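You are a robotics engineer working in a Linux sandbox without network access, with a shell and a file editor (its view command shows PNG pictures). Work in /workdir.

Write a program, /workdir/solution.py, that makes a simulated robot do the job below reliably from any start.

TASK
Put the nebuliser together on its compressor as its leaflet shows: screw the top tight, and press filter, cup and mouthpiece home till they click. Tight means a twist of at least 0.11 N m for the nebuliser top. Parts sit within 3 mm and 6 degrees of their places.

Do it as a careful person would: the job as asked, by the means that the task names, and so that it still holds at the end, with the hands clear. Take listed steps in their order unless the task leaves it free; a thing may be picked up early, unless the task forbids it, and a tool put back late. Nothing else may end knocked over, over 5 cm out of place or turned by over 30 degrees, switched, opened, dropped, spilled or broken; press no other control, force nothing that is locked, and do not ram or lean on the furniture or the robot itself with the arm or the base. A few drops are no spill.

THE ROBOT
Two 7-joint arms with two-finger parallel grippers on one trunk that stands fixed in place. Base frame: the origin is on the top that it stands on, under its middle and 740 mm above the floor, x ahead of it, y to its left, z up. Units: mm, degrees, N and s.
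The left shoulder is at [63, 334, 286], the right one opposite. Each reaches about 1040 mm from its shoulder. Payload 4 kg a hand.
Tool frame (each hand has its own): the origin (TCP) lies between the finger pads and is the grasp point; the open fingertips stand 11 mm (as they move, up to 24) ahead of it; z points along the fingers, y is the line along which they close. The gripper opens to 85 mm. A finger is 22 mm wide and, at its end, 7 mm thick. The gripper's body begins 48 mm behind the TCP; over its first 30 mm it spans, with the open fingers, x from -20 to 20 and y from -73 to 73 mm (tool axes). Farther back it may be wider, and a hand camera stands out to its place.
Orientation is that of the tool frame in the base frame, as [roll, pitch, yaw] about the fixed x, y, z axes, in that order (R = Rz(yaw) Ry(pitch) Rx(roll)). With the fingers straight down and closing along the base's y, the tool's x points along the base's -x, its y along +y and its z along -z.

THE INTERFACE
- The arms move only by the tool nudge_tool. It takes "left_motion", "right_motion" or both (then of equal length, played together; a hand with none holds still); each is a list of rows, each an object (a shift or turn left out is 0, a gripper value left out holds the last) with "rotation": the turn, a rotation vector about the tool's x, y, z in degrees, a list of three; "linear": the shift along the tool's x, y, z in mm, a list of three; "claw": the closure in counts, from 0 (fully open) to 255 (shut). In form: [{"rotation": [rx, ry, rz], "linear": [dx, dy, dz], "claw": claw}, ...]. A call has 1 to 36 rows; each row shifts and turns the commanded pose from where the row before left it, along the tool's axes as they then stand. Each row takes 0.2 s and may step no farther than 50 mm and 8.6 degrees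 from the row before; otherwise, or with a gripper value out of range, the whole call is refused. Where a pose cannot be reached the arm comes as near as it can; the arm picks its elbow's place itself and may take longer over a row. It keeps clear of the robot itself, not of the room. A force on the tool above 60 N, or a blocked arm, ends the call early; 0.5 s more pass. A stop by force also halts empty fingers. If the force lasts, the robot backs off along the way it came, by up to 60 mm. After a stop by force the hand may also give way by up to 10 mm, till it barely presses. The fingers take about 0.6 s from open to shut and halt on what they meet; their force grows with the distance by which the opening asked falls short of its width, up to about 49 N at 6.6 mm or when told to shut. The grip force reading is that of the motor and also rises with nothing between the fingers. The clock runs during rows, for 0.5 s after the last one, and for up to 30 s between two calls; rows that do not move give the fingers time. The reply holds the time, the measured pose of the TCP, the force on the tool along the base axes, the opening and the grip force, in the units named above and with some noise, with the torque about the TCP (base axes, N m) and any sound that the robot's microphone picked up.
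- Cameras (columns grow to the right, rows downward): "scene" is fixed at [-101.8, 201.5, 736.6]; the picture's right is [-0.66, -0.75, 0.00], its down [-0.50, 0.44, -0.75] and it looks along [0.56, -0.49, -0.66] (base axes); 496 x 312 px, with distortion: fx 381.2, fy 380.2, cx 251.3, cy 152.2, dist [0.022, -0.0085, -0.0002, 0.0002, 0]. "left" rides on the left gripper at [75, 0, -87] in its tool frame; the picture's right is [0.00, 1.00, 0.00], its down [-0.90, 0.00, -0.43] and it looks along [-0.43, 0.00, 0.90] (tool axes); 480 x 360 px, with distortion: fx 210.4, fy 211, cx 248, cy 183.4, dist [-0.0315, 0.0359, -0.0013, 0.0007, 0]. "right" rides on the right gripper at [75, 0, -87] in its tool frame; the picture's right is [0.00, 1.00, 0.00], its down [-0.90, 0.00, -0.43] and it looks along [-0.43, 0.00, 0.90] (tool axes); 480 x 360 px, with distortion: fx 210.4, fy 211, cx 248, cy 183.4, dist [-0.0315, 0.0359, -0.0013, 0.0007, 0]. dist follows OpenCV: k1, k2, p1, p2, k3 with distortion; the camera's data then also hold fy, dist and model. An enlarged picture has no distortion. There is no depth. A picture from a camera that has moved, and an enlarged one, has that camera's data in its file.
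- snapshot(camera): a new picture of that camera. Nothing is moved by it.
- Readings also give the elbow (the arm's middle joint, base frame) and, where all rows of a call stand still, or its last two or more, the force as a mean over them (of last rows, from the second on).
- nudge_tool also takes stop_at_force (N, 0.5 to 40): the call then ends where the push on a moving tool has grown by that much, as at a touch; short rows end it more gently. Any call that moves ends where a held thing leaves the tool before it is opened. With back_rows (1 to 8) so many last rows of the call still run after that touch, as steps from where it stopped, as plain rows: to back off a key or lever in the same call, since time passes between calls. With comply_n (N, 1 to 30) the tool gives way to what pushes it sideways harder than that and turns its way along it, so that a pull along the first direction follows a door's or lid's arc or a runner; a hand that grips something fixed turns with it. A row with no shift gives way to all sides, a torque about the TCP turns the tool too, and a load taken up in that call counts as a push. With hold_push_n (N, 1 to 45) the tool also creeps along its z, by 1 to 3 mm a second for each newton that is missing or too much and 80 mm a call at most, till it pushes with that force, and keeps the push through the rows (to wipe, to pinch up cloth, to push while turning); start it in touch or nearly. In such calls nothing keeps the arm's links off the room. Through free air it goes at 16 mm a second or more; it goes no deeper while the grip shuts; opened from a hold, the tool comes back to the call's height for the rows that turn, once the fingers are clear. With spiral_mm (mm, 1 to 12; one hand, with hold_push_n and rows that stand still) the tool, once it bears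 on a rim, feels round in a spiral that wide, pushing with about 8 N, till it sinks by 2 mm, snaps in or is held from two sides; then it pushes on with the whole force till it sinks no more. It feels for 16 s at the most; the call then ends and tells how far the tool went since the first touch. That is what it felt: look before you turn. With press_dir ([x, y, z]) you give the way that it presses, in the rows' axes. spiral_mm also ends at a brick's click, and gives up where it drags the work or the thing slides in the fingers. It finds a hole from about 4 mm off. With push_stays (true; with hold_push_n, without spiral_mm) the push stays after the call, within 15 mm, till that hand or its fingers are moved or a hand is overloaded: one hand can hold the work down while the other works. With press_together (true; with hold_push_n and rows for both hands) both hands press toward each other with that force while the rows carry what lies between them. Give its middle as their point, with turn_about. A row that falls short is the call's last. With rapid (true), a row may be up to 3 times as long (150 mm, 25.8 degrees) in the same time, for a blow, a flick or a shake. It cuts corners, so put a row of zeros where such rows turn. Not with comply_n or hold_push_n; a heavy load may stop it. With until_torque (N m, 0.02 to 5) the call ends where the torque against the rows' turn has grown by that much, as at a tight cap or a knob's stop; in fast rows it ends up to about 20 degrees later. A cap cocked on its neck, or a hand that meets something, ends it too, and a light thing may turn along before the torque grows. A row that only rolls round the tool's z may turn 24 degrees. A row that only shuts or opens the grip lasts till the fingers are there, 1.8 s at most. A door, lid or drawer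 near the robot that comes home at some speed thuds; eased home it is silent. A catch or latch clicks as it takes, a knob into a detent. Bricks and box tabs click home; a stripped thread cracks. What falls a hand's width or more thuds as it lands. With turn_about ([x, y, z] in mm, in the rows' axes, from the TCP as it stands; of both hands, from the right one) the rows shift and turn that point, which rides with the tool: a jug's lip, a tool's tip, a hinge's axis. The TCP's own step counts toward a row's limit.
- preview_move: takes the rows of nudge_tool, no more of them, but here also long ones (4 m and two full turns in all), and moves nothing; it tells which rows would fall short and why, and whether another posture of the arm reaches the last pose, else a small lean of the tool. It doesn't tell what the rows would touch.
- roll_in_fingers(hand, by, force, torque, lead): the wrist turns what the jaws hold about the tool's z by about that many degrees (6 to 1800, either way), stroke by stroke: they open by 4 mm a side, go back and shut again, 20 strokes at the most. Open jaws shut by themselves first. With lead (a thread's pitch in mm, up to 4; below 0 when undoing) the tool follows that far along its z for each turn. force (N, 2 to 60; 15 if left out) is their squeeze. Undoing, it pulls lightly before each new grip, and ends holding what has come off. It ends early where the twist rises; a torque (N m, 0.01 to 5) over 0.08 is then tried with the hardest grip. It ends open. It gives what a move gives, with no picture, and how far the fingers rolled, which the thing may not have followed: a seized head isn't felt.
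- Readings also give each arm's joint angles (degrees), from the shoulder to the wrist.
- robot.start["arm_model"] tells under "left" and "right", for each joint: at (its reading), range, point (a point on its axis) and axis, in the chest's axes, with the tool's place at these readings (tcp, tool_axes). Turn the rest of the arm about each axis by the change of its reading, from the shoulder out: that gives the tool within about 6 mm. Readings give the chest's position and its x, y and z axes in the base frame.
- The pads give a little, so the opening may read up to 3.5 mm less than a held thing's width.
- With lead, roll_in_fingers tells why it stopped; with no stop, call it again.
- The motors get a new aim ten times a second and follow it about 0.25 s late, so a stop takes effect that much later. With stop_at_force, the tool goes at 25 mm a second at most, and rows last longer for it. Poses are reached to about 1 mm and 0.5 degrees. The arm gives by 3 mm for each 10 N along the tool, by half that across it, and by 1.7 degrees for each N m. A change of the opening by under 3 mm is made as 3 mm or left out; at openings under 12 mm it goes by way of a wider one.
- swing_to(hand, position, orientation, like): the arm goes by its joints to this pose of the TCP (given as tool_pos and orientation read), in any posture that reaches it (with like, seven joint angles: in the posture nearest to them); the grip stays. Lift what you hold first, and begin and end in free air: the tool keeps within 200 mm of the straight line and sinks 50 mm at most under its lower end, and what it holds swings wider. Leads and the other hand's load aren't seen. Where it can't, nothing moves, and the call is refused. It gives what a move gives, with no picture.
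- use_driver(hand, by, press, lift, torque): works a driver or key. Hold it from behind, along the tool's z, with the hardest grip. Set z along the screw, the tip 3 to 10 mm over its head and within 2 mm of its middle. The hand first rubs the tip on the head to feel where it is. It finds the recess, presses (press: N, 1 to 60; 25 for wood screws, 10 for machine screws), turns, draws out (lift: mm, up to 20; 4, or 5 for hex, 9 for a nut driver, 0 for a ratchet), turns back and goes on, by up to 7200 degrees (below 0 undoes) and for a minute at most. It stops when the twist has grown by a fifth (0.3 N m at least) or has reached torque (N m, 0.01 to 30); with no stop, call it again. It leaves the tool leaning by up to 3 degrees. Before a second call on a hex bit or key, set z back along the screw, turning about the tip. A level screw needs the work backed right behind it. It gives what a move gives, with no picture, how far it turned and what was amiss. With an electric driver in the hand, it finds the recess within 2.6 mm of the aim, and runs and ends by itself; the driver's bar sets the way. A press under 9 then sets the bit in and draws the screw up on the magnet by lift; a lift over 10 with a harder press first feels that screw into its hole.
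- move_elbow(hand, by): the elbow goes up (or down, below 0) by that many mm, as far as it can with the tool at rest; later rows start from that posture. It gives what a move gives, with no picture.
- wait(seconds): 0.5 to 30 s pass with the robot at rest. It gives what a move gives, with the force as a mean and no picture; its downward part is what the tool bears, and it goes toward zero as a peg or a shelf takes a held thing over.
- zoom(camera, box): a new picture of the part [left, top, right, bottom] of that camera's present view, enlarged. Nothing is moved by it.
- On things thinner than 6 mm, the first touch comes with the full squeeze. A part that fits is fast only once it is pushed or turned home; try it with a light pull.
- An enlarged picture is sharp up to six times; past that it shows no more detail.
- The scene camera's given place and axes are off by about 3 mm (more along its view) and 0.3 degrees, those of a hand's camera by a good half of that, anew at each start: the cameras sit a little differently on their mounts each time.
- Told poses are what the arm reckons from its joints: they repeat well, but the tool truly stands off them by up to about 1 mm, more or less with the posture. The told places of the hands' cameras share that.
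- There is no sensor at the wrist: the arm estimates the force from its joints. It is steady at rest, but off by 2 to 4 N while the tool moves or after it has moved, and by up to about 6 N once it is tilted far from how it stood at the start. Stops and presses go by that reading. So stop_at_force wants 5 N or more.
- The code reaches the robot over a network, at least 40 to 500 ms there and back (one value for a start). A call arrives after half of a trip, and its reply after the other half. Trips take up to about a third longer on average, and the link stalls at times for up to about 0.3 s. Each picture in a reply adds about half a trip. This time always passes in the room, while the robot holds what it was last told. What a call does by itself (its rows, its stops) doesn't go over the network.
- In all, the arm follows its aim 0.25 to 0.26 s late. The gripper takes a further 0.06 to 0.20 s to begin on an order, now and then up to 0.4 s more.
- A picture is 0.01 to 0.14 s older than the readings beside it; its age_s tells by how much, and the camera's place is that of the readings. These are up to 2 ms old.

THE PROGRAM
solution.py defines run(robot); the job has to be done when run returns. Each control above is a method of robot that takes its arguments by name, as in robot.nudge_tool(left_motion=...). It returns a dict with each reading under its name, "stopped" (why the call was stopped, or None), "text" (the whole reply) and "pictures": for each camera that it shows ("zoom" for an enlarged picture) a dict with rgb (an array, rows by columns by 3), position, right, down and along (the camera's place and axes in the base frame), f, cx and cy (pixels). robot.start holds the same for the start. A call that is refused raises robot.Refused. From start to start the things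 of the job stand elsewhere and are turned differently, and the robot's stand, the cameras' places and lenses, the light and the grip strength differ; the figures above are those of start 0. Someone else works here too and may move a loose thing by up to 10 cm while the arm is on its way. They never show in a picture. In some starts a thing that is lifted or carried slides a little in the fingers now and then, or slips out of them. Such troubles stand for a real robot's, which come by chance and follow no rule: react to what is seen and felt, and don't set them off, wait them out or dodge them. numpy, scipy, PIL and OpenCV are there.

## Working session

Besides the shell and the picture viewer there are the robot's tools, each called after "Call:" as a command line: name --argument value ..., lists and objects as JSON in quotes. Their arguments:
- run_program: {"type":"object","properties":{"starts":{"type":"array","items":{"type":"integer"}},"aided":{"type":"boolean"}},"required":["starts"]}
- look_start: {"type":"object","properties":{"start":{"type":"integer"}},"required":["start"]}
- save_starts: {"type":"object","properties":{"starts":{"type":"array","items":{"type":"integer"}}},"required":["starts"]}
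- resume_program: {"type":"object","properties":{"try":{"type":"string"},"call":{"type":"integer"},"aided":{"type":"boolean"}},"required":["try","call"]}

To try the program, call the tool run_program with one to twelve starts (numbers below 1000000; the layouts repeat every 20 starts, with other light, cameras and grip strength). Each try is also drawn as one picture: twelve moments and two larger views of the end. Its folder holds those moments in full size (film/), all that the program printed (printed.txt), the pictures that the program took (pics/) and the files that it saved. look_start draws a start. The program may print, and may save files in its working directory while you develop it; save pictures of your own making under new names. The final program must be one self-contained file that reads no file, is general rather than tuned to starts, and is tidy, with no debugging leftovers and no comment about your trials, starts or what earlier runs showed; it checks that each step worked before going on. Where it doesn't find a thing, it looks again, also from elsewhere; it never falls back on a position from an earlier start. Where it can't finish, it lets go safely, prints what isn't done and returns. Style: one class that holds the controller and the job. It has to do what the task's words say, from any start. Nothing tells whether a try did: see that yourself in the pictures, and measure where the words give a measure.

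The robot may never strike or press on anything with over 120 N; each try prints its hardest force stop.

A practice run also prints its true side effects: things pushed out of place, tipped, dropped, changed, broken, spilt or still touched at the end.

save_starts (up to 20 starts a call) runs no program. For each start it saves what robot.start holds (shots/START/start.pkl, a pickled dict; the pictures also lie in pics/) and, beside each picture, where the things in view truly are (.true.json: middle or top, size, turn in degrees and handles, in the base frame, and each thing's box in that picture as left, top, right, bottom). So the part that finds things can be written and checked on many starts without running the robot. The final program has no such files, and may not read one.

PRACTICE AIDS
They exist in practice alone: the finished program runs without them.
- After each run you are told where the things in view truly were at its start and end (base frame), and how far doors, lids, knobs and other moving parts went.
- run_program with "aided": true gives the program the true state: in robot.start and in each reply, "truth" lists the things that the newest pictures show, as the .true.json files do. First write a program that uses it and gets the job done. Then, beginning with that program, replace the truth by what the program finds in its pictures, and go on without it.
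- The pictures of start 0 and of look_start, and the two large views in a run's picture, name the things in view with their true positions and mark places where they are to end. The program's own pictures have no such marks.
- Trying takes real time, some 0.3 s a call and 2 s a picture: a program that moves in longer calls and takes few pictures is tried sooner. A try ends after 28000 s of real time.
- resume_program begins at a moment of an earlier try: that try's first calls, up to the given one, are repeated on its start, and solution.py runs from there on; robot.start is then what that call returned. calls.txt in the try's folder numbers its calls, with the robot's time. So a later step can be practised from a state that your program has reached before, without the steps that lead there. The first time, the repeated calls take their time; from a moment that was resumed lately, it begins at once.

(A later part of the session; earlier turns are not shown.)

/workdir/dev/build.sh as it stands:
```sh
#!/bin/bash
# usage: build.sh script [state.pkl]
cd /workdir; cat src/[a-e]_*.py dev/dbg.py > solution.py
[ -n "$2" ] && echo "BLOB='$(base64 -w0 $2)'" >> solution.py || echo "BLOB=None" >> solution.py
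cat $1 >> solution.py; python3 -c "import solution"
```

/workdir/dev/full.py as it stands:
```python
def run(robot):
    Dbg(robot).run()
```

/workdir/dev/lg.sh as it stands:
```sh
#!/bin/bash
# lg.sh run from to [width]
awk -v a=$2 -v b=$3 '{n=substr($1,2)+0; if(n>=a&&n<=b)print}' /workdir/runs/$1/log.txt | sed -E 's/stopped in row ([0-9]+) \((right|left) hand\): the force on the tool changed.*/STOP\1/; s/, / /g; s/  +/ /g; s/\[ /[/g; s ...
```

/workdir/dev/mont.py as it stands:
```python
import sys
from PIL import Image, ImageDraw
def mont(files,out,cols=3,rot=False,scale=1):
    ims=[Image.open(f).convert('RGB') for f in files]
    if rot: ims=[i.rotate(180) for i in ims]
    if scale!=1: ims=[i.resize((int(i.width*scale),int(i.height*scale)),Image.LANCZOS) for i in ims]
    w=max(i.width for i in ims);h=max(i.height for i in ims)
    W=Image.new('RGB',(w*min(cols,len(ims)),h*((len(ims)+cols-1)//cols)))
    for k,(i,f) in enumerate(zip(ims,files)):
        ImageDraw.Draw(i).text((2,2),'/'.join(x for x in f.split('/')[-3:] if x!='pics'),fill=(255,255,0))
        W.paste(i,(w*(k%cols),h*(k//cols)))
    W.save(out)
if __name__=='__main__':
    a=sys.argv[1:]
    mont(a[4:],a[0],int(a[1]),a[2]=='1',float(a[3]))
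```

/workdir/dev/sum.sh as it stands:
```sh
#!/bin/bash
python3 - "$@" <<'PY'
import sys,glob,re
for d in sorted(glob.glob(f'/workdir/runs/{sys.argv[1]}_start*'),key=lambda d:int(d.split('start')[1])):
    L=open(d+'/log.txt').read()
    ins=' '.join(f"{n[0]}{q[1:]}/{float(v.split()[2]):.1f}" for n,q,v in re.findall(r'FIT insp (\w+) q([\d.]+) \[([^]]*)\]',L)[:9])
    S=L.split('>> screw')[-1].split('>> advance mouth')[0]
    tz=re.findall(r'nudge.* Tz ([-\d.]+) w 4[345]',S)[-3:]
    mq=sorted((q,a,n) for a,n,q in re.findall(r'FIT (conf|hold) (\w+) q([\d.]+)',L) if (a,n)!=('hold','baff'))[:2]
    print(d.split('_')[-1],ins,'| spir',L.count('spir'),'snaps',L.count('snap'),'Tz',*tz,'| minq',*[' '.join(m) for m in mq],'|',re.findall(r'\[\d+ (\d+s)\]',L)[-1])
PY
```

Call:
run_program --starts '[92,88,89]' --aided true

```text
start 92: the program ran to its end; ended at 108 s after 86 calls; force stops 0; side effects: none; picture: runs/043_start92/film.png
truly, at the start (base frame, mm): nebuliser compressor middle [256.0, -78.0, 46.0], turned 4.0 degrees; green baffle middle [263.0, 33.0, 28.0], turned 56.0 degrees; yellow air filter middle [106.0, -176.0, 11.0], turned -85.0 degrees; medicine cup middle [169.0, -243.0, 19.0], turned -13.0 degrees; nebuliser top middle [106.0, -111.0, 23.0], turned -132.0 degrees; white mouthpiece middle [338.0, -252.0, 13.0], turned 170.0 degrees; nebuliser leaflet middle [520.0, -140.0, 133.0], turned -86.0 degrees; yellow pot lid middle [300.0, 107.0, 6.0], turned -65.0 degrees
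truly, at the end (base frame, mm): nebuliser compressor middle [307.0, -162.0, 46.0], turned 7.0 degrees; green baffle middle [263.0, 33.0, 28.0], turned 56.0 degrees; yellow air filter middle [352.0, -172.0, 89.0], turned -137.0 degrees; medicine cup middle [169.0, -243.0, 19.0], turned -13.0 degrees; nebuliser top middle [106.0, -111.0, 23.0], turned -132.0 degrees; white mouthpiece middle [338.0, -252.0, 13.0], turned 170.0 degrees; nebuliser leaflet middle [520.0, -140.0, 133.0], turned -86.0 degrees; yellow pot lid middle [300.0, 107.0, 6.0], turned -65.0 degrees; blue pot lid middle [223.0, 108.0, 6.0], turned -87.0 degrees; carousel leaflet middle [527.0, 380.0, 133.0], turned -90.0 degrees; orange pot lid middle [154.0, 109.0, 6.0], turned -109.0 degrees; carousel base middle [258.0, 340.0, 41.0], turned -90.0 degrees; teal pot lid middle [369.0, 183.0, 6.0], turned -54.0 degrees; red pot lid middle [298.0, 182.0, 6.0], turned -76.0 degrees; purple pot lid middle [222.0, 181.0, 6.0], turned -98.0 degrees; green pot lid middle [156.0, 180.0, 6.0], turned -120.0 degrees
[33] Setback: the hand met something on its way.
['filter']

start 88: the program ran to its end; ended at 117 s after 78 calls; force stops 0; side effects: none; picture: runs/043_start88/film.png
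truly, at the start (base frame, mm): nebuliser compressor middle [413.0, -72.0, 46.0], turned 111.0 degrees; green baffle middle [192.0, 3.0, 28.0], turned 91.0 degrees; yellow air filter middle [290.0, -77.0, 11.0], turned 82.0 degrees; medicine cup middle [243.0, -206.0, 19.0], turned -61.0 degrees; nebuliser top middle [364.0, -302.0, 23.0], turned 52.0 degrees; white mouthpiece middle [138.0, -78.0, 13.0], turned 167.0 degrees; nebuliser leaflet middle [623.0, -189.0, 133.0], turned -90.0 degrees; yellow pot lid middle [400.0, 107.0, 6.0], turned -65.0 degrees; teal pot lid middle [469.0, 183.0, 6.0], turned -54.0 degrees; red pot lid middle [398.0, 182.0, 6.0], turned -76.0 degrees; blue pot lid middle [323.0, 108.0, 6.0], turned -87.0 degrees; purple pot lid middle [322.0, 181.0, 6.0], turned -98.0 degrees; orange pot lid middle [254.0, 109.0, 6.0], turned -109.0 degrees
truly, at the end (base frame, mm): nebuliser compressor middle [413.0, -72.0, 46.0], turned 111.0 degrees; green baffle middle [192.0, 3.0, 28.0], turned 91.0 degrees; yellow air filter middle [412.0, -25.0, 89.0], turned 88.0 degrees; medicine cup middle [243.0, -206.0, 19.0], turned -61.0 degrees; nebuliser top middle [364.0, -302.0, 23.0], turned 52.0 degrees; white mouthpiece middle [138.0, -78.0, 13.0], turned 167.0 degrees; yellow pot lid middle [400.0, 107.0, 6.0], turned -65.0 degrees; blue pot lid middle [323.0, 108.0, 6.0], turned -87.0 degrees; orange pot lid middle [254.0, 109.0, 6.0], turned -109.0 degrees; red pot lid middle [398.0, 182.0, 6.0], turned -76.0 degrees; nebuliser leaflet middle [623.0, -189.0, 133.0], turned -90.0 degrees; teal pot lid middle [469.0, 183.0, 6.0], turned -54.0 degrees; purple pot lid middle [322.0, 181.0, 6.0], turned -98.0 degrees; green pot lid middle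 [256.0, 180.0, 6.0], turned -120.0 degrees; carousel base middle [358.0, 340.0, 41.0], turned -90.0 degrees; carousel leaflet middle [627.0, 380.0, 133.0], turned -90.0 degrees
['filter']

start 89: the program ran to its end; ended at 111 s after 73 calls; force stops 0; side effects: none; picture: runs/043_start89/film.png
truly, at the start (base frame, mm): nebuliser compressor middle [374.0, -94.0, 46.0], turned -80.0 degrees; green baffle middle [364.0, -287.0, 28.0], turned 105.0 degrees; yellow air filter middle [266.0, -217.0, 11.0], turned -167.0 degrees; medicine cup middle [173.0, -354.0, 19.0], turned -12.0 degrees; nebuliser top middle [166.0, -289.0, 23.0], turned 100.0 degrees; white mouthpiece middle [203.0, -141.0, 13.0], turned 89.0 degrees; nebuliser leaflet middle [571.0, -211.0, 133.0], turned -92.0 degrees; yellow pot lid middle [350.0, 57.0, 6.0], turned -65.0 degrees; teal pot lid middle [419.0, 133.0, 6.0], turned -54.0 degrees; red pot lid middle [348.0, 132.0, 6.0], turned -76.0 degrees; blue pot lid middle [273.0, 58.0, 6.0], turned -87.0 degrees
truly, at the end (base frame, mm): nebuliser compressor middle [374.0, -94.0, 46.0], turned -80.0 degrees; green baffle middle [364.0, -287.0, 28.0], turned 105.0 degrees; yellow air filter middle [366.0, -140.0, 89.0], turned -143.0 degrees; medicine cup middle [173.0, -354.0, 19.0], turned -12.0 degrees; nebuliser top middle [166.0, -289.0, 23.0], turned 100.0 degrees; white mouthpiece middle [203.0, -141.0, 13.0], turned 89.0 degrees; nebuliser leaflet middle [571.0, -211.0, 133.0], turned -92.0 degrees; yellow pot lid middle [350.0, 57.0, 6.0], turned -65.0 degrees; blue pot lid middle [273.0, 58.0, 6.0], turned -87.0 degrees; orange pot lid middle [204.0, 59.0, 6.0], turned -109.0 degrees; red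 pot lid middle [348.0, 132.0, 6.0], turned -76.0 degrees; teal pot lid middle [419.0, 133.0, 6.0], turned -54.0 degrees; purple pot lid middle [272.0, 131.0, 6.0], turned -98.0 degrees; green pot lid middle [206.0, 130.0, 6.0], turned -120.0 degrees; carousel leaflet middle [577.0, 330.0, 133.0], turned -90.0 degrees; carousel base middle [308.0, 290.0, 41.0], turned -90.0 degrees
['filter']
```

```bash
cd /workdir && for s in 92 88 89; do echo == $s; grep -h "FIT watch\|MOVED\|!!\|share\|LOST" runs/043_start$s/log.txt | cut -c1-170; done; python3 dev/mont.py /tmp/m.png 3 0 0.6 runs/043_start*/m*_wa*; dev/lg.sh 043_start92 29 35 330; ls runs/043_start92/ runs/043_start92/film
```

```text
== 92
[30 47s] MOVED compressor ([256.0, -78.0, 46.0], 27) [307.0, -162.0, 46.0] 0
[33 51s] !! the hand met something on its way
[38 56s]   FIT LOST comp q0.14 [-7.6 14.2 -0. ] [ 0.  -0.  -1.7] err [-57.9  99.    0. ] tilt 0/0
== 88
== 89
[41 67s]   FIT watch comp q0.90 [ 0.6 -8.1 -0. ] [ 0. -0.  0.] err [ 0.1 -8.  -0. ] tilt 0/0
[41 67s]   share 0.79 fixed
[29] swing [151.7 -173.0 89.0] [-180.0 30.1 -0.2] F [-0.6 -0.8 -0.6] Tz 0.05 w 39.5 0.0 
[30] MOVED compressor ([256.0 -78.0 46.0] 27) [307.0 -162.0 46.0] 0
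[30] FIT conf filt q0.82 [-1.4 -2.7 -0. ] [0. -0. 0.] err [0.9 0.9 -0.5] tilt 0/0
[31] nudge stop [132.9 -175.3 59.9] [-179.9 29.7 0.1] F [-1.4 0.1 0.7] Tz 0.17 w 39.5 0.1 
[32] FIT conf filt q0.80 [0.1 0.1 -0. ] [0. -0. 0.] err [0.9 1. -0.5] tilt 0/0
[33] nudge stop [130.4 -175.3 57.2] [-179.8 29.4 0.0] F [-1.6 -1.2 0.7] Tz -0.25 w 39.5 0.0 ['STOP1
[33] !! the hand met something on its way
[33] >> back_off
[34] nudge [152.6 -172.6 89.1] [-179.8 29.8 0.0] F [-0.4 -0.2 -0.9] Tz -0.07 w 39.5 0.0 
[34] >> advance filter
[34] >> survey
[35] swing [153.3 -173.0 119.8] [-179.7 29.7 0.0] F [-0.9 -0.9 -1.2] Tz -0.04 w 39.5 0.0 
runs/043_start92/:
calls.txt
film
film.png
log.txt
m009_comp_id89.jpg
m010_filt_id76.jpg
m011_baff_id97.jpg
m013_top_id87.jpg
m014_cup_id92.jpg
m015_mout_id91.jpg
m030_filt_co82.jpg
m032_filt_co80.jpg
m038_comp_LO14.jpg
m039_baff_co97.jpg
m040_cup_co87.jpg
m041_mout_co95.jpg
m042_filt_co80.jpg
m044_comp_id87.jpg
m047_filt_co80.jpg
m049_filt_co80.jpg
m051_filt_co79.jpg
m053_filt_co90.jpg
m055_filt_ho92.jpg
m060_comp_co91.jpg
m061_filt_ho97.jpg
m063_comp_co88.jpg
m064_filt_ho95.jpg
m066_comp_co88.jpg
m067_filt_ho94.jpg
m069_comp_co85.jpg
m070_filt_ho67.jpg
m074_comp_co88.jpg
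m075_filt_in72.jpg
m078_comp_co94.jpg
pics
printed.txt
solution.py
state004.pkl
state034.pkl
state057.pkl
state072.pkl

runs/043_start92/film:
00_0s.png
01_12s.png
02_22s.png
03_35s.png
04_47s.png
05_58s.png
06_63s.png
07_75s.png
08_86s.png
09_96s.png
10_102s.png
11_108s.png
```

View /tmp/m.png

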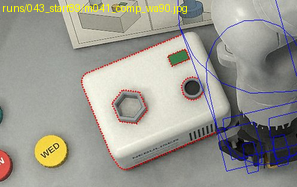

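```bash
cd /workdir && dev/build.sh dev/full.py
```

```text
(no output)
```

Call:
run_program --starts '[95,96,97,98,99,100,101,102,103,104,105,106]' --aided true

```text
start 95: the program ran to its end; ended at 631 s after 444 calls; force stops 0; side effects: none; picture: runs/044_start95/film.png
truly, at the start (base frame, mm): nebuliser compressor middle [297.0, -281.0, 46.0], turned -89.0 degrees; green baffle middle [328.0, -160.0, 28.0], turned 16.0 degrees; yellow air filter middle [367.0, -28.0, 11.0], turned -140.0 degrees; medicine cup middle [99.0, -90.0, 19.0], turned -14.0 degrees; nebuliser top middle [240.0, -6.0, 23.0], turned 100.0 degrees; white mouthpiece middle [194.0, -149.0, 13.0], turned 146.0 degrees; nebuliser leaflet middle [512.0, -117.0, 133.0], turned -92.0 degrees; yellow pot lid middle [300.0, 107.0, 6.0], turned -65.0 degrees
truly, at the end (base frame, mm): nebuliser compressor middle [295.0, -281.0, 46.0], turned -91.0 degrees; green baffle middle [288.0, -245.0, 126.0], turned -60.0 degrees; yellow air filter middle [278.0, -325.0, 89.0], turned -171.0 degrees; medicine cup middle [288.0, -245.0, 107.0], turned 88.0 degrees; nebuliser top middle [288.0, -245.0, 147.0], turned -124.0 degrees; white mouthpiece middle [275.0, -245.0, 169.0], turned -91.0 degrees; nebuliser leaflet middle [512.0, -117.0, 133.0], turned -92.0 degrees; carousel leaflet middle [527.0, 380.0, 133.0], turned -90.0 degrees; carousel base middle [258.0, 340.0, 41.0], turned -90.0 degrees; red pot lid middle [298.0, 182.0, 6.0], turned -76.0 degrees; teal pot lid middle [369.0, 183.0, 6.0], turned -54.0 degrees; yellow pot lid middle [300.0, 107.0, 6.0], turned -65.0 degrees
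(hands changed)
(hands changed)
(cup) (cup) (mou) [364] Setback: the mouthpiece has slipped out of the hand.
(mou) The nebuliser is put together.

start 96: the program ran to its end; ended at 577 s after 421 calls; force stops 0; side effects: none; picture: runs/044_start96/film.png
truly, at the start (base frame, mm): nebuliser compressor middle [419.0, -142.0, 46.0], turned -51.0 degrees; green baffle middle [279.0, -338.0, 28.0], turned -28.0 degrees; yellow air filter middle [292.0, -283.0, 11.0], turned 76.0 degrees; medicine cup middle [168.0, -350.0, 19.0], turned -19.0 degrees; nebuliser top middle [435.0, -325.0, 23.0], turned -114.0 degrees; white mouthpiece middle [227.0, -124.0, 13.0], turned -101.0 degrees; nebuliser leaflet middle [627.0, -260.0, 133.0], turned -90.0 degrees; yellow pot lid middle [400.0, 7.0, 6.0], turned -65.0 degrees; teal pot lid middle [469.0, 83.0, 6.0], turned -54.0 degrees; red pot lid middle [398.0, 82.0, 6.0], turned -76.0 degrees; blue pot lid middle [323.0, 8.0, 6.0], turned -87.0 degrees; purple pot lid middle [322.0, 81.0, 6.0], turned -98.0 degrees; orange pot lid middle [254.0, 9.0, 6.0], turned -109.0 degrees; green pot lid middle [256.0, 80.0, 6.0], turned -120.0 degrees
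truly, at the end (base frame, mm): nebuliser compressor middle [419.0, -142.0, 46.0], turned -51.0 degrees; green baffle middle [390.0, -119.0, 126.0], turned 10.0 degrees; yellow air filter middle [434.0, -186.0, 89.0], turned 55.0 degrees; medicine cup middle [390.0, -119.0, 107.0], turned 7.0 degrees; nebuliser top middle [390.0, -119.0, 147.0], turned 135.0 degrees; white mouthpiece middle [379.0, -127.0, 169.0], turned -52.0 degrees; nebuliser leaflet middle [627.0, -260.0, 133.0], turned -90.0 degrees; yellow pot lid middle [400.0, 7.0, 6.0], turned -65.0 degrees; blue pot lid middle [323.0, 8.0, 6.0], turned -87.0 degrees; orange pot lid middle [254.0, 9.0, 6.0], turned -109.0 degrees; carousel base middle [358.0, 240.0, 41.0], turned -90.0 degrees; red pot lid middle [398.0, 82.0, 6.0], turned -76.0 degrees; teal pot lid middle [469.0, 83.0, 6.0], turned -54.0 degrees; purple pot lid middle [322.0, 81.0, 6.0], turned -98.0 degrees; carousel leaflet middle [627.0, 280.0, 133.0], turned -90.0 degrees; green pot lid middle [256.0, 80.0, 6.0], turned -120.0 degrees
(cup) (cup) [142] Setback: the cup doesn't lie as it was seen.
(mou) (mou) The nebuliser is put together.

start 97: the program ran to its end; ended at 524 s after 408 calls; force stops 0; side effects: none; picture: runs/044_start97/film.png
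truly, at the start (base frame, mm): nebuliser compressor middle [340.0, -98.0, 46.0], turned -92.0 degrees; green baffle middle [192.0, 8.0, 28.0], turned 51.0 degrees; yellow air filter middle [187.0, -91.0, 11.0], turned -3.0 degrees; medicine cup middle [212.0, -255.0, 19.0], turned 32.0 degrees; nebuliser top middle [236.0, -336.0, 23.0], turned -29.0 degrees; white mouthpiece middle [63.0, -230.0, 13.0], turned 156.0 degrees; nebuliser leaflet middle [523.0, -165.0, 133.0], turned -88.0 degrees; teal pot lid middle [369.0, 183.0, 6.0], turned -54.0 degrees; yellow pot lid middle [300.0, 107.0, 6.0], turned -65.0 degrees; red pot lid middle [298.0, 182.0, 6.0], turned -76.0 degrees
truly, at the end (base frame, mm): nebuliser compressor middle [338.0, -98.0, 46.0], turned -96.0 degrees; yellow air filter middle [318.0, -140.0, 89.0], turned -39.0 degrees; medicine cup middle [334.0, -61.0, 107.0], turned -95.0 degrees; nebuliser top middle [334.0, -61.0, 147.0], turned -169.0 degrees; white mouthpiece middle [320.0, -60.0, 169.0], turned -95.0 degrees; nebuliser leaflet middle [523.0, -165.0, 133.0], turned -88.0 degrees; carousel leaflet middle [527.0, 380.0, 133.0], turned -90.0 degrees; carousel base middle [258.0, 340.0, 41.0], turned -90.0 degrees; red pot lid middle [298.0, 182.0, 6.0], turned -76.0 degrees; teal pot lid middle [369.0, 183.0, 6.0], turned -54.0 degrees; yellow pot lid middle [300.0, 107.0, 6.0], turned -65.0 degrees
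(cup) (cup) [325] Setback: the mouthpiece is no longer where it was.
(mou) The nebuliser is put together.

start 98: the program ran to its end; ended at 610 s after 489 calls; force stops 0; side effects: none; picture: runs/044_start98/film.png
truly, at the start (base frame, mm): nebuliser compressor middle [367.0, -307.0, 46.0], turned -52.0 degrees; green baffle middle [258.0, -36.0, 28.0], turned 42.0 degrees; yellow air filter middle [213.0, -249.0, 11.0], turned 133.0 degrees; medicine cup middle [179.0, -8.0, 19.0], turned -37.0 degrees; nebuliser top middle [112.0, -127.0, 23.0], turned 134.0 degrees; white mouthpiece middle [359.0, -107.0, 13.0], turned 41.0 degrees; nebuliser leaflet middle [577.0, -220.0, 133.0], turned -90.0 degrees; yellow pot lid middle [350.0, 57.0, 6.0], turned -65.0 degrees; teal pot lid middle [419.0, 133.0, 6.0], turned -54.0 degrees; red pot lid middle [348.0, 132.0, 6.0], turned -76.0 degrees; blue pot lid middle [273.0, 58.0, 6.0], turned -87.0 degrees; purple pot lid middle [272.0, 131.0, 6.0], turned -98.0 degrees
truly, at the end (base frame, mm): nebuliser compressor middle [367.0, -307.0, 46.0], turned -53.0 degrees; green baffle middle [338.0, -284.0, 126.0], turned -11.0 degrees; yellow air filter middle [381.0, -352.0, 89.0], turned 50.0 degrees; medicine cup middle [339.0, -283.0, 107.0], turned 68.0 degrees; nebuliser top middle [339.0, -283.0, 147.0], turned -114.0 degrees; white mouthpiece middle [328.0, -292.0, 169.0], turned -53.0 degrees; nebuliser leaflet middle [577.0, -220.0, 133.0], turned -90.0 degrees; carousel leaflet middle [577.0, 330.0, 133.0], turned -90.0 degrees; carousel base middle [308.0, 290.0, 41.0], turned -90.0 degrees; yellow pot lid middle [350.0, 57.0, 6.0], turned -65.0 degrees; blue pot lid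 middle [273.0, 58.0, 6.0], turned -87.0 degrees
(cup) [122] Setback: the cup doesn't lie as it was seen.
(cup) (mou) The nebuliser is put together.

start 99: the program crashed; ended at 116 s after 89 calls; force stops 0; side effects: neb cup is still touched; picture: runs/044_start99/film.png
truly, at the start (base frame, mm): nebuliser compressor middle [418.0, -66.0, 46.0], turned -4.0 degrees; green baffle middle [191.0, -224.0, 28.0], turned -95.0 degrees; yellow air filter middle [357.0, -262.0, 11.0], turned -33.0 degrees; medicine cup middle [224.0, -80.0, 19.0], turned -167.0 degrees; nebuliser top middle [337.0, -196.0, 23.0], turned -34.0 degrees; white mouthpiece middle [361.0, -360.0, 13.0], turned -137.0 degrees; nebuliser leaflet middle [620.0, -95.0, 133.0], turned -90.0 degrees; teal pot lid middle [469.0, 183.0, 6.0], turned -54.0 degrees; yellow pot lid middle [400.0, 107.0, 6.0], turned -65.0 degrees; red pot lid middle [398.0, 182.0, 6.0], turned -76.0 degrees; blue pot lid middle [323.0, 108.0, 6.0], turned -87.0 degrees; purple pot lid middle [322.0, 181.0, 6.0], turned -98.0 degrees; carousel leaflet middle [627.0, 380.0, 133.0], turned -90.0 degrees; orange pot lid middle [254.0, 109.0, 6.0], turned -109.0 degrees; green pot lid middle [256.0, 180.0, 6.0], turned -120.0 degrees; carousel base middle [358.0, 340.0, 41.0], turned -90.0 degrees
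truly, at the end (base frame, mm): nebuliser compressor middle [418.0, -66.0, 46.0], turned -4.0 degrees; green baffle middle [191.0, -224.0, 28.0], turned -95.0 degrees; yellow air filter middle [461.0, -85.0, 89.0], turned 23.0 degrees; medicine cup middle [223.0, -80.0, 54.0], turned 59.0 degrees; nebuliser top middle [337.0, -196.0, 23.0], turned -34.0 degrees; white mouthpiece middle [361.0, -360.0, 13.0], turned -137.0 degrees; orange pot lid middle [254.0, 109.0, 6.0], turned -109.0 degrees; blue pot lid middle [323.0, 108.0, 6.0], turned -87.0 degrees; yellow pot lid middle [400.0, 107.0, 6.0], turned -65.0 degrees; green pot lid middle [256.0, 180.0, 6.0], turned -120.0 degrees; purple pot lid middle [322.0, 181.0, 6.0], turned -98.0 degrees; red pot lid middle [398.0, 182.0, 6.0], turned -76.0 degrees; teal pot lid middle [469.0, 183.0, 6.0], turned -54.0 degrees; nebuliser leaflet middle [620.0, -95.0, 133.0], turned -90.0 degrees; carousel base middle [358.0, 340.0, 41.0], turned -90.0 degrees; carousel leaflet middle [627.0, 380.0, 133.0], turned -90.0 degrees
Traceback (most recent call last):
  File "solution.py", line 1349, in run
    Dbg(robot).run()
    ~~~~~~~~~~~~~~^^
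  File "solution.py", line 1246, in run
    self.attempt(self.advance, name)
    ~~~~~~~~~~~~^^^^^^^^^^^^^^^^^^^^
  File "solution.py", line 1230, in attempt
    step(*arguments)
    ~~~~^^^^^^^^^^^^
  File "solution.py", line 1336, in f
    try: r=base(s,*a,**k)
           ~~~~^^^^^^^^^^
  File "solution.py", line 1205, in advance
    self.pick(name, *grasp)
    ~~~~~~~~~^^^^^^^^^^^^^^
  File "solution.py", line 1336, in f
    try: r=base(s,*a,**k)
           ~~~~^^^^^^^^^^
  File "solution.py", line 1030, in pick
    self.watch()
    ~~~~~~~~~~^^
  File "solution.py", line 773, in watch
    if self.in_view(picture, "compressor"):
       ~~~~~~~~~~~~^^^^^^^^^^^^^^^^^^^^^^^
  File "solution.py", line 625, in in_view
    share = outline(picture, self.layers(name), place, self.screens(picture, name, place))[3]
            ~~~~~~~^^^^^^^^^^^^^^^^^^^^^^^^^^^^^^^^^^^^^^^^^^^^^^^^^^^^^^^^^^^^^^^^^^^^^^^
  File "solution.py", line 233, in outline
    facing = normals[np.searchsorted(run, stations, "right") - 1]
             ~~~~~~~^^^^^^^^^^^^^^^^^^^^^^^^^^^^^^^^^^^^^^^^^^^^^
IndexError: index 8 is out of bounds for axis 0 with size 8

start 100: the program ran to its end; ended at 521 s after 368 calls; force stops 0; side effects: none; picture: runs/044_start100/film.png
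truly, at the start (base frame, mm): nebuliser compressor middle [290.0, -84.0, 46.0], turned 175.0 degrees; green baffle middle [149.0, -197.0, 28.0], turned -155.0 degrees; yellow air filter middle [387.0, -247.0, 11.0], turned 34.0 degrees; medicine cup middle [245.0, -399.0, 19.0], turned 28.0 degrees; nebuliser top middle [296.0, -324.0, 23.0], turned -173.0 degrees; white mouthpiece middle [311.0, -236.0, 13.0], turned 115.0 degrees; nebuliser leaflet middle [560.0, -161.0, 133.0], turned -95.0 degrees; yellow pot lid middle [350.0, 57.0, 6.0], turned -65.0 degrees; teal pot lid middle [419.0, 133.0, 6.0], turned -54.0 degrees; red pot lid middle [348.0, 132.0, 6.0], turned -76.0 degrees; blue pot lid middle [273.0, 58.0, 6.0], turned -87.0 degrees; purple pot lid middle [272.0, 131.0, 6.0], turned -98.0 degrees; orange pot lid middle [204.0, 59.0, 6.0], turned -109.0 degrees
truly, at the end (base frame, mm): nebuliser compressor middle [290.0, -83.0, 46.0], turned 173.0 degrees; yellow air filter middle [249.0, -62.0, 89.0], turned 65.0 degrees; medicine cup middle [327.0, -80.0, 107.0], turned -67.0 degrees; nebuliser top middle [327.0, -80.0, 147.0], turned 14.0 degrees; white mouthpiece middle [329.0, -66.0, 169.0], turned 172.0 degrees; nebuliser leaflet middle [560.0, -161.0, 133.0], turned -95.0 degrees; carousel leaflet middle [577.0, 330.0, 133.0], turned -90.0 degrees; carousel base middle [308.0, 290.0, 41.0], turned -90.0 degrees; yellow pot lid middle [350.0, 57.0, 6.0], turned -65.0 degrees; blue pot lid middle [273.0, 58.0, 6.0], turned -87.0 degrees
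(cup) [110] Setback: the cup doesn't lie as it was seen.
(mou) The nebuliser is put together.

start 101: the program ran to its end; ended at 568 s after 384 calls; force stops 0; side effects: none; picture: runs/044_start101/film.png
truly, at the start (base frame, mm): nebuliser compressor middle [356.0, -196.0, 46.0], turned 30.0 degrees; green baffle middle [203.0, -327.0, 28.0], turned 86.0 degrees; yellow air filter middle [424.0, -373.0, 11.0], turned -34.0 degrees; medicine cup middle [149.0, -76.0, 19.0], turned -90.0 degrees; nebuliser top middle [183.0, -186.0, 23.0], turned 21.0 degrees; white mouthpiece middle [223.0, -110.0, 13.0], turned 88.0 degrees; yellow pot lid middle [400.0, 7.0, 6.0], turned -65.0 degrees; teal pot lid middle [469.0, 83.0, 6.0], turned -54.0 degrees; red pot lid middle [398.0, 82.0, 6.0], turned -76.0 degrees; blue pot lid middle [323.0, 8.0, 6.0], turned -87.0 degrees; purple pot lid middle [322.0, 81.0, 6.0], turned -98.0 degrees; nebuliser leaflet middle [612.0, -285.0, 133.0], turned -91.0 degrees; orange pot lid middle [254.0, 9.0, 6.0], turned -109.0 degrees; green pot lid middle [256.0, 80.0, 6.0], turned -120.0 degrees
truly, at the end (base frame, mm): nebuliser compressor middle [357.0, -196.0, 46.0], turned 28.0 degrees; yellow air filter middle [403.0, -190.0, 89.0], turned -6.0 degrees; medicine cup middle [329.0, -220.0, 107.0], turned -33.0 degrees; nebuliser top middle [329.0, -220.0, 147.0], turned 109.0 degrees; white mouthpiece middle [335.0, -232.0, 169.0], turned 28.0 degrees; nebuliser leaflet middle [612.0, -285.0, 133.0], turned -91.0 degrees; yellow pot lid middle [400.0, 7.0, 6.0], turned -65.0 degrees; blue pot lid middle [323.0, 8.0, 6.0], turned -87.0 degrees; orange pot lid middle [254.0, 9.0, 6.0],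 turned -109.0 degrees; carousel base middle [358.0, 240.0, 41.0], turned -90.0 degrees; red pot lid middle [398.0, 82.0, 6.0], turned -76.0 degrees; teal pot lid middle [469.0, 83.0, 6.0], turned -54.0 degrees; purple pot lid middle [322.0, 81.0, 6.0], turned -98.0 degrees; carousel leaflet middle [627.0, 280.0, 133.0], turned -90.0 degrees; green pot lid middle [256.0, 80.0, 6.0], turned -120.0 degrees; grey locking disc middle [318.0, 580.0, 9.0], turned -90.0 degrees
(cup) (cup) (mou) The nebuliser is put together.

start 102: the program ran to its end; ended at 743 s after 413 calls; force stops 0; side effects: none; picture: runs/044_start102/film.png
truly, at the start (base frame, mm): nebuliser compressor middle [360.0, -162.0, 46.0], turned 139.0 degrees; green baffle middle [293.0, -12.0, 28.0], turned -161.0 degrees; yellow air filter middle [254.0, -370.0, 11.0], turned 117.0 degrees; medicine cup middle [195.0, -113.0, 19.0], turned -146.0 degrees; nebuliser top middle [210.0, -250.0, 23.0], turned 50.0 degrees; white mouthpiece middle [353.0, -379.0, 13.0], turned 137.0 degrees; nebuliser leaflet middle [577.0, -210.0, 133.0], turned -90.0 degrees; yellow pot lid middle [350.0, 57.0, 6.0], turned -65.0 degrees; teal pot lid middle [419.0, 133.0, 6.0], turned -54.0 degrees; red pot lid middle [348.0, 132.0, 6.0], turned -76.0 degrees; blue pot lid middle [273.0, 58.0, 6.0], turned -87.0 degrees; purple pot lid middle [272.0, 131.0, 6.0], turned -98.0 degrees
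truly, at the end (base frame, mm): nebuliser compressor middle [360.0, -161.0, 46.0], turned 137.0 degrees; green baffle middle [392.0, -180.0, 126.0], turned 156.0 degrees; yellow air filter middle [339.0, -119.0, 89.0], turned 164.0 degrees; medicine cup middle [392.0, -180.0, 107.0], turned 17.0 degrees; nebuliser top middle [392.0, -180.0, 147.0], turned -98.0 degrees; white mouthpiece middle [401.0, -170.0, 169.0], turned 137.0 degrees; nebuliser leaflet middle [577.0, -210.0, 133.0], turned -90.0 degrees; carousel leaflet middle [577.0, 330.0, 133.0], turned -90.0 degrees; carousel base middle [308.0, 290.0, 41.0], turned -90.0 degrees; yellow pot lid middle [350.0, 57.0, 6.0], turned -65.0 degrees; blue pot lid middle [273.0, 58.0, 6.0], turned -87.0 degrees
[35] Setback: the filter is no longer where it was.
(cup) (cup) (mou) The nebuliser is put together.

start 103: the program ran to its end; ended at 644 s after 464 calls; force stops 0; side effects: none; picture: runs/044_start103/film.png
truly, at the start (base frame, mm): nebuliser compressor middle [361.0, -233.0, 46.0], turned 122.0 degrees; green baffle middle [225.0, -65.0, 28.0], turned -120.0 degrees; yellow air filter middle [288.0, -394.0, 11.0], turned 111.0 degrees; medicine cup middle [298.0, -83.0, 19.0], turned -51.0 degrees; nebuliser top middle [149.0, -84.0, 23.0], turned -113.0 degrees; white mouthpiece middle [206.0, -319.0, 13.0], turned -20.0 degrees; nebuliser leaflet middle [584.0, -163.0, 133.0], turned -93.0 degrees; yellow pot lid middle [400.0, 57.0, 6.0], turned -65.0 degrees; teal pot lid middle [469.0, 133.0, 6.0], turned -54.0 degrees; blue pot lid middle [323.0, 58.0, 6.0], turned -87.0 degrees; red pot lid middle [398.0, 132.0, 6.0], turned -76.0 degrees; purple pot lid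 middle [322.0, 131.0, 6.0], turned -98.0 degrees; orange pot lid middle [254.0, 59.0, 6.0], turned -109.0 degrees
truly, at the end (base frame, mm): nebuliser compressor middle [361.0, -232.0, 46.0], turned 121.0 degrees; yellow air filter middle [352.0, -187.0, 89.0], turned 141.0 degrees; medicine cup middle [386.0, -259.0, 107.0], turned 121.0 degrees; nebuliser top middle [386.0, -259.0, 147.0], turned 38.0 degrees; white mouthpiece middle [398.0, -252.0, 169.0], turned 121.0 degrees; nebuliser leaflet middle [584.0, -163.0, 133.0], turned -93.0 degrees; carousel base middle [358.0, 290.0, 41.0], turned -90.0 degrees; yellow pot lid middle [400.0, 57.0, 6.0], turned -65.0 degrees; blue pot lid middle [323.0, 58.0, 6.0], turned -87.0 degrees; orange pot lid middle [254.0, 59.0, 6.0], turned -109.0 degrees; carousel leaflet middle [627.0, 330.0, 133.0], turned -90.0 degrees
(cup) (mou) [287] Setback: the mouthpiece has slipped out of the hand.
(hands changed)
(mou) (mou) [366] Setback: the mouthpiece has slipped out of the hand.
(mou) (hands changed)
The nebuliser is put together.

start 104: the program ran to its end; ended at 704 s after 510 calls; force stops 0; side effects: none; picture: runs/044_start104/film.png
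truly, at the start (base frame, mm): nebuliser compressor middle [407.0, -98.0, 46.0], turned 154.0 degrees; green baffle middle [268.0, -40.0, 28.0], turned -52.0 degrees; yellow air filter middle [249.0, -110.0, 11.0], turned 12.0 degrees; medicine cup middle [309.0, -267.0, 19.0], turned -87.0 degrees; nebuliser top middle [444.0, -234.0, 23.0], turned 125.0 degrees; white mouthpiece middle [191.0, -69.0, 13.0], turned 106.0 degrees; nebuliser leaflet middle [629.0, -146.0, 133.0], turned -91.0 degrees; yellow pot lid middle [400.0, 107.0, 6.0], turned -65.0 degrees; blue pot lid middle [323.0, 108.0, 6.0], turned -87.0 degrees; teal pot lid middle [469.0, 183.0, 6.0], turned -54.0 degrees; red pot lid middle [398.0, 182.0, 6.0], turned -76.0 degrees; purple pot lid middle [322.0, 181.0, 6.0], turned -98.0 degrees; orange pot lid middle [254.0, 109.0, 6.0], turned -109.0 degrees
truly, at the end (base frame, mm): nebuliser compressor middle [407.0, -96.0, 46.0], turned 150.0 degrees; green baffle middle [442.0, -107.0, 126.0], turned 153.0 degrees; yellow air filter middle [377.0, -60.0, 89.0], turned 26.0 degrees; medicine cup middle [442.0, -107.0, 107.0], turned 30.0 degrees; nebuliser top middle [442.0, -107.0, 147.0], turned -85.0 degrees; white mouthpiece middle [449.0, -95.0, 169.0], turned 150.0 degrees; nebuliser leaflet middle [629.0, -146.0, 133.0], turned -91.0 degrees; carousel base middle [358.0, 340.0, 41.0], turned -90.0 degrees; carousel leaflet middle [627.0, 380.0, 133.0], turned -90.0 degrees; yellow pot lid middle [400.0, 107.0, 6.0], turned -65.0 degrees; purple pot lid middle [322.0, 181.0, 6.0], turned -98.0 degrees; red pot lid middle [398.0, 182.0, 6.0], turned -76.0 degrees; blue pot lid middle [323.0, 108.0, 6.0], turned -87.0 degrees; green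 pot lid middle [256.0, 180.0, 6.0], turned -120.0 degrees
(cup) [120] Setback: the cup has slipped out of the hand.
(cup) (cup) [244] Setback: the baffle has slipped out of the hand.
(baf) (baf) (mou) The nebuliser is put together.

start 105: the program ran to its end; ended at 1741 s after 1072 calls; force stops 0; side effects: none; picture: runs/044_start105/film.png
truly, at the start (base frame, mm): nebuliser compressor middle [323.0, -256.0, 46.0], turned -89.0 degrees; green baffle middle [179.0, -305.0, 28.0], turned 127.0 degrees; yellow air filter middle [188.0, -135.0, 11.0], turned -19.0 degrees; medicine cup middle [199.0, -32.0, 19.0], turned -124.0 degrees; nebuliser top middle [310.0, -92.0, 23.0], turned 74.0 degrees; white mouthpiece middle [203.0, -384.0, 13.0], turned -118.0 degrees; nebuliser leaflet middle [549.0, -226.0, 133.0], turned -90.0 degrees; yellow pot lid middle [350.0, 57.0, 6.0], turned -65.0 degrees; teal pot lid middle [419.0, 133.0, 6.0], turned -54.0 degrees; blue pot lid middle [273.0, 58.0, 6.0], turned -87.0 degrees; red pot lid middle [348.0, 132.0, 6.0], turned -76.0 degrees; purple pot lid middle [272.0, 131.0, 6.0], turned -98.0 degrees; orange pot lid middle [204.0, 59.0, 6.0], turned -109.0 degrees; green pot lid middle [206.0, 130.0, 6.0], turned -120.0 degrees
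truly, at the end (base frame, mm): nebuliser compressor middle [321.0, -258.0, 46.0], turned -95.0 degrees; green baffle middle [316.0, -222.0, 126.0], turned 167.0 degrees; yellow air filter middle [301.0, -300.0, 89.0], turned -110.0 degrees; medicine cup middle [316.0, -221.0, 107.0], turned 85.0 degrees; nebuliser top middle [316.0, -221.0, 147.0], turned 129.0 degrees; white mouthpiece middle [71.0, -44.0, 13.0], turned 101.0 degrees; nebuliser leaflet middle [549.0, -226.0, 133.0], turned -90.0 degrees; yellow pot lid middle [350.0, 57.0, 6.0], turned -65.0 degrees; blue pot lid middle [273.0, 58.0, 6.0], turned -87.0 degrees; orange pot lid middle [204.0, 59.0, 6.0], turned -109.0 degrees
(cup) [106] Setback: the cup has slipped out of the hand.
(cup) [129] Setback: the cup has slipped out of the hand.
(cup) [279] Setback: the top has slipped out of the hand.
(hands changed)
(hands changed)
(top) [346] Setback: the top has slipped out of the hand.
(top) (top) (mou) (mou) [551] Setback: the mouthpiece has slipped out of the hand.
(mou) (mou) (mou) [632] Setback: the mouthpiece has slipped out of the hand.
(hands changed)
(hands changed)
(hands changed)
(hands changed)
(hands changed)
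(hands changed)
(hands changed)
(hands changed)
(hands changed)
(hands changed)
(hands changed)
(hands changed)
(hands changed)
[946] Setback: the mouthpiece doesn't sit in its place.
[987] Setback: the mouthpiece doesn't sit in its place.
[1028] Setback: the mouthpiece doesn't sit in its place.
[1070] Setback: the mouthpiece doesn't sit in its place.
Not done: mouthpiece.

start 106: the program ran to its end; ended at 529 s after 393 calls; force stops 0; side effects: none; picture: runs/044_start106/film.png
truly, at the start (base frame, mm): nebuliser compressor middle [305.0, -91.0, 46.0], turned -9.0 degrees; green baffle middle [203.0, -252.0, 28.0], turned -132.0 degrees; yellow air filter middle [382.0, -258.0, 11.0], turned 121.0 degrees; medicine cup middle [244.0, -393.0, 19.0], turned 40.0 degrees; nebuliser top middle [167.0, -387.0, 23.0], turned 112.0 degrees; white mouthpiece middle [298.0, -215.0, 13.0], turned 100.0 degrees; nebuliser leaflet middle [537.0, -141.0, 133.0], turned -90.0 degrees; yellow pot lid middle [350.0, 57.0, 6.0], turned -65.0 degrees; teal pot lid middle [419.0, 133.0, 6.0], turned -54.0 degrees; red pot lid middle [348.0, 132.0, 6.0], turned -76.0 degrees; blue pot lid middle [273.0, 58.0, 6.0], turned -87.0 degrees
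truly, at the end (base frame, mm): nebuliser compressor middle [305.0, -92.0, 46.0], turned -13.0 degrees; yellow air filter middle [344.0, -118.0, 89.0], turned 123.0 degrees; medicine cup middle [268.0, -92.0, 107.0], turned -13.0 degrees; nebuliser top middle [268.0, -92.0, 147.0], turned 8.0 degrees; white mouthpiece middle [265.0, -105.0, 169.0], turned -13.0 degrees; nebuliser leaflet middle [537.0, -141.0, 133.0], turned -90.0 degrees; carousel leaflet middle [577.0, 330.0, 133.0], turned -90.0 degrees; carousel base middle [308.0, 290.0, 41.0], turned -90.0 degrees; yellow pot lid middle [350.0, 57.0, 6.0], turned -65.0 degrees; blue pot lid middle [273.0, 58.0, 6.0], turned -87.0 degrees
(cup) (mou) (mou) The nebuliser is put together.
```

```bash
cd /workdir && dev/sum.sh 044; dev/lg.sh 044_start105 618 670 150; ls runs/044_start105/ | grep -E "^(m6[3-6]|state6)" | tr '\n' ' '; grep -h -A1 "FIT watch" runs/044_start*/log.txt | grep -v "^--" | awk '/FIT/{q=$6} /share/{print $5,$4,q}' | sort -k3 | head -14 | tr '\n' ';'; grep -c "FIT watch" runs/044_start*/log.txt | cut -d: -f2 | tr '\n' ' '; grep -c ">> pick" runs/044_start*/log.txt | cut -d: -f2 | tr '\n' ' '
```

```text
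start95 f.72/1.7 c.93/1.3 b.80/1.8 t.92/5.0 t.90/0.9 m.88/4.4 | spir 0 snaps 3 Tz 0.31 0.24 0.92 | minq 0.72 conf filt 0.73 conf filt | 631s
start96 f.81/1.6 c.83/1.6 b.79/2.8 t.88/4.1 t.88/0.0 m.84/4.7 | spir 0 snaps 3 Tz 0.26 0.86 0.83 | minq 0.59 conf mout 0.69 hold mout | 577s
start97 f.84/2.7 c.95/1.7 b.93/3.1 t.92/4.2 t.90/0.5 m.83/4.5 | spir 0 snaps 3 Tz 0.09 0.62 0.67 | minq 0.58 hold mout 0.59 conf mout | 524s
start98 f.81/1.5 c.93/1.1 b.84/3.3 t.90/4.2 t.91/-0.1 m.92/4.9 | spir 0 snaps 3 Tz 0.29 0.52 1.05 | minq 0.67 hold filt 0.70 conf cup | 610s
start99 f.84/2.5 | spir 0 snaps 1 Tz | minq 0.79 conf cup 0.79 conf filt | 116s
start100 f.82/2.4 c.92/1.1 b.92/1.0 t.93/4.8 t.93/0.4 m.88/5.5 | spir 0 snaps 3 Tz 0.17 0.61 0.89 | minq 0.66 conf mout 0.68 conf comp | 521s
start101 f.71/1.1 c.96/2.2 b.88/0.1 t.92/4.8 t.92/0.4 m.88/4.8 | spir 0 snaps 3 Tz 0.19 0.67 0.95 | minq 0.68 conf comp 0.69 conf comp | 568s
start102 f.88/2.7 c.97/2.0 b.82/3.4 t.92/4.4 t.89/0.3 m.77/5.7 | spir 0 snaps 3 Tz 0.05 0.76 0.7 | minq 0.52 hold filt 0.60 conf comp | 743s
start103 f.80/2.9 c.91/1.8 b.91/1.1 t.93/5.0 t.91/0.9 m.76/6.3 | spir 0 snaps 3 Tz 0.02 0.54 0.85 | minq 0.63 conf comp 0.63 conf comp | 644s
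start104 f.74/1.5 c.93/1.3 b.62/1.7 t.93/4.9 t.93/0.2 m.86/4.5 | spir 0 snaps 3 Tz 0.22 0.96 0.8 | minq 0.67 conf comp 0.67 conf comp | 704s
start105 f.81/1.9 c.92/1.2 b.85/1.8 t.91/4.5 t.92/-0.2 m.62/15.7 m.59/16.4 m.50/10.5 m.63/14.4 | spir 0 snaps 2 Tz 0.45 0.62 0.42 | minq 0.60 conf mout 0.67 conf comp | 1741s
start106 f.84/2.8 c.94/1.2 b.92/1.9 t.93/4.5 t.93/-0.1 m.85/4.1 | spir 0 snaps 3 Tz 0.26 0.97 0.92 | minq 0.69 hold mout 0.71 conf mout | 529s
[618] nudge [229.8 -109.8 290.1] [180.0 0.0 0.1] F [0.3 -0.1 1.0] Tz 0.06 w 70.0 0.1 
[619] swing [232.5 -43.7 87.6] [-175.2 29.8 64.1] F [0.0 -1.2 1.8] Tz 0.0 w 70.0 0.0 
[620] FIT conf mout q0.86 [0.2 -0.2 0. ] [-0.1 0. 0. ] err [0.3 0.2 0.5] tilt 90/90
[621] nudge stop [222.6 -58.1 57.8] [-175.2 29.8 64.0] F [-0.4 0.0 1.3] Tz 0.04 w 70.0 0.2 
[622] FIT conf mout q0.86 [-0. 0. 0.] [-0.3 0. 0. ] err [0.3 0.2 0.6] tilt 90/90
[623] nudge stop [211.7 -72.4 27.8] [-175.2 29.8 64.0] F [-1.1 -0.2 1.6] Tz 0.09 w 70.0 0.1 
[624] FIT conf mout q0.80 [-0.2 0.1 -0.1] [-0.5 0. 0. ] err [0.2 0.4 0.5] tilt 90/90
[625] nudge [211.9 -72.3 28.0] [-175.2 29.7 64.5] F [-1.6 0.1 2.0] Tz 0.07 w 56.4 36.2 
[626] FIT conf mout q0.74 [-1.4 0.2 0. ] [-1.9 0.1 0. ] err [-0.1 0.7 0.5] tilt 90/90
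[627] nudge stop [211.9 -72.4 62.7] [-175.2 29.7 64.5] F [-1.2 -0.4 0.4] Tz -0.01 w 56.4 36.0 
[628] FIT hold mout q0.75 [-0. -0. -0.] [-0. -0. 0.1] err [-1.1 0.5 0.1] tilt 90/90
[630] >> lay_down
[630] >> stopover
[630] -> [164. -47. 0.] tilt 0 cpu 0.5
[631] swing [195.2 -61.7 59.9] [-142.6 15.2 115.9] F [-0.5 -0.8 1.0] Tz -0.14 w 56.4 36.3 
[632] swing [189.9 -56.9 60.6] [-139.9 1.8 129.0] F [-0.4 -0.4 1.6] Tz -0.03 w 46.9 0.1 ['stopped (right hand): the held thing left the tool; the comm
[632] !! the mouthpiece has slipped out of the hand
[632] >> back_off
[633] nudge [189.8 -56.8 60.6] [-139.9 1.8 129.1] F [-0.3 -0.3 1.5] Tz -0.05 w 46.9 0.1 
[633] >> advance mouthpiece
[633] >> survey
[634] swing [189.5 -57.2 120.7] [-140.0 1.8 129.0] F [-1.3 -0.7 0.1] Tz -0.04 w 46.9 0.1 
[635] swing [289.6 -360.1 290.2] [180.0 0.0 0.2] F [0.2 0.4 0.5] Tz -0.14 w 46.9 0.0 
[637] FIT conf comp q0.87 [0.5 -0.1 0.1] [0. 0. 0.] err [0. 0.3 0.1] tilt 0/0
[638] ID mouthpiece q0.47 [-28.1 106.3 13.9] tilt 90
[639] ID mouthpiece q0.88 [74.2 -48.6 13.9] tilt 90
[639] >> best_grasp mouthpiece
[639] >> best_grasp mouthpiece
[639] >> change_hands
[640] swing [399.8 -199.6 320.1] [179.9 0.0 0.3] F [-0.1 -1.8 1.6] Tz -0.14 w 46.9 0.1 
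[641] swing [407.0 -447.8 359.5] [-179.9 0.1 -15.0] F [1.0 0.3 -0.2] Tz -0.03 w 46.9 0.0 
[642] swing [249.7 -640.1 400.1] [-179.9 -0.1 -30.1] F [1.1 0.1 1.1] Tz -0.12 w 46.9 0.0 
[643] swing [459.3 239.2 415.1] [-179.3 1.0 -73.7] F [0.4 2.1 -0.1] Tz -0.03 w 85.1 0.1 
[644] swing [493.8 21.3 386.6] [-178.6 -0.2 -36.8] F [0.3 1.7 0.6] Tz -0.02 w 85.1 0.1 
[645] swing [399.6 -200.2 320.0] [-179.9 0.1 0.0] F [0.6 2.3 1.0] Tz -0.03 w 85.1 0.2 
[645] >> advance mouthpiece
[645] >> survey
[646] swing [329.9 -0.2 309.9] [180.0 0.0 20.2] F [0.5 0.4 0.1] Tz -0.04 w 85.1 0.1 
[648] FIT conf comp q0.89 [-0.7 -1.7 1.1] [0. -0. 0.2] err [-0.6 -1.4 1.1] tilt 0/0
[649] FIT conf mout q0.86 [-1.7 -1.8 0.2] [-0.6 -0. -0. ] err [-1.4 -1.1 0.7] tilt 90/90
[649] >> calibrate
[650] swing [349.9 -89.1 301.1] [-179.9 -0.1 -36.8] F [-0.1 2.5 1.1] Tz -0.08 w 85.1 0.1 
[651] swing [352.3 -174.3 277.4] [-179.9 -0.1 -94.0] F [-0.1 1.1 0.4] Tz -0.04 w 85.1 0.0 
[652] swing [338.0 -250.0 239.7] [179.8 0.1 -151.0] F [-0.2 2.8 0.6] Tz 0.06 w 85.1 0.1 
[653] wait seco [338.1 -249.9 240.0] [179.8 0.1 -150.9] F [-0.3 2.9 0.6] Tz 0.06 w 85.1 0.1 
[655] swing [325.0 -255.4 240.3] [179.8 0.1 -94.5] F [0.6 2.2 0.1] Tz 0.04 w 85.1 0.1 
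[656] swing [312.7 -261.0 240.0] [-179.8 0.2 -37.7] F [0.8 1.7 0.9] Tz -0.05 w 85.1 0.1 
[657] swing [301.4 -265.8 240.3] [179.9 0.1 18.9] F [0.6 1.2 -0.6] Tz 0.03 w 85.1 0.1 
[658] wait seco [301.6 -265.7 240.3] [179.9 0.1 18.8] F [0.5 1.2 -0.6] Tz 0.03 w 85.1 0.1 
[660] swing [307.4 -256.6 285.4] [179.8 0.0 -23.5] F [-0.2 1.2 -0.8] Tz -0.06 w 85.1 0.1 
[661] swing [312.0 -241.3 330.1] [179.9 -0.1 -66.2] F [1.2 -0.5 -0.1] Tz -0.2 w 85.1 0.0 
[662] wait seco [312.2 -241.2 330.0] [-180.0 -0.1 -66.1] F [1.3 -0.4 0.0] Tz -0.2 w 85.1 0.0 
[663] CAM [0.74 -0.97 1.4 -0.01 -0.11 -0.04]
[663] >> best_grasp mouthpiece
[663] >> best_grasp mouthpiece
[663] >> change_hands
[664] swing [399.5 -199.7 319.7] [179.9 0.1 -0.1] F [-0.8 0.9 0.4] Tz -0.05 w 85.1 0.1 
[665] swing [496.4 26.5 386.3] [179.5 -0.2 -36.4] F [-0.7 0.6 1.2] Tz -0.08 w 85.1 0.0 
[666] swing [459.6 243.5 414.5] [179.8 -0.5 -72.8] F [-0.2 0.2 0.6] Tz -0.12 w 85.1 0.1 
[667] swing [329.8 380.0 400.0] [-179.8 -0.2 -109.9] F [0.8 -0.3 1.0] Tz -0.05 w 85.1 0.0 
[668] swing [406.5 -447.0 359.5] [179.9 0.1 -15.0] F [0.2 -0.7 0.0] Tz -0.14 w 46.9 0.1 
[669] swing [399.6 -199.3 320.2] [-180.0 0.0 0.1] F [2.1 -2.1 1.1] Tz -0.03 w 46.9 0.1 
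[669] >> advance mouthpiece
[669] >> survey
[670] swing [400.2 -350.0 309.7] [179.9 0.1 -60.0] F [0.1 1.4 0.7] Tz 0.06 w 46.9 0.1 
m637_comp_co87.jpg m639_mout_id88.jpg m648_comp_co89.jpg m649_mout_co86.jpg state606.pkl state613.pkl state630.pkl state633.pkl state645.pkl state669.pkl state690.pkl fixed 1.0 q0.75;fixed 0.97 q0.76;fixed 0.97 q0.77;fixed 0.97 q0.79;fixed 0.97 q0.79;fixed 0.97 q0.80;fixed 0.55 q0.84;fixed 1.0 q0.87;fixed 0.6 q0.88;fixed 1.0 q0.88;fixed 1.0 q0.89;fixed 1.0 q0.89;fixed 1.0 q0.89;fixed 1.0 q0.89;6 6 4 6 9 4 8 6 9 6 1 1 8 8 9 10 13 16 8 9 10 9 9 2 
```

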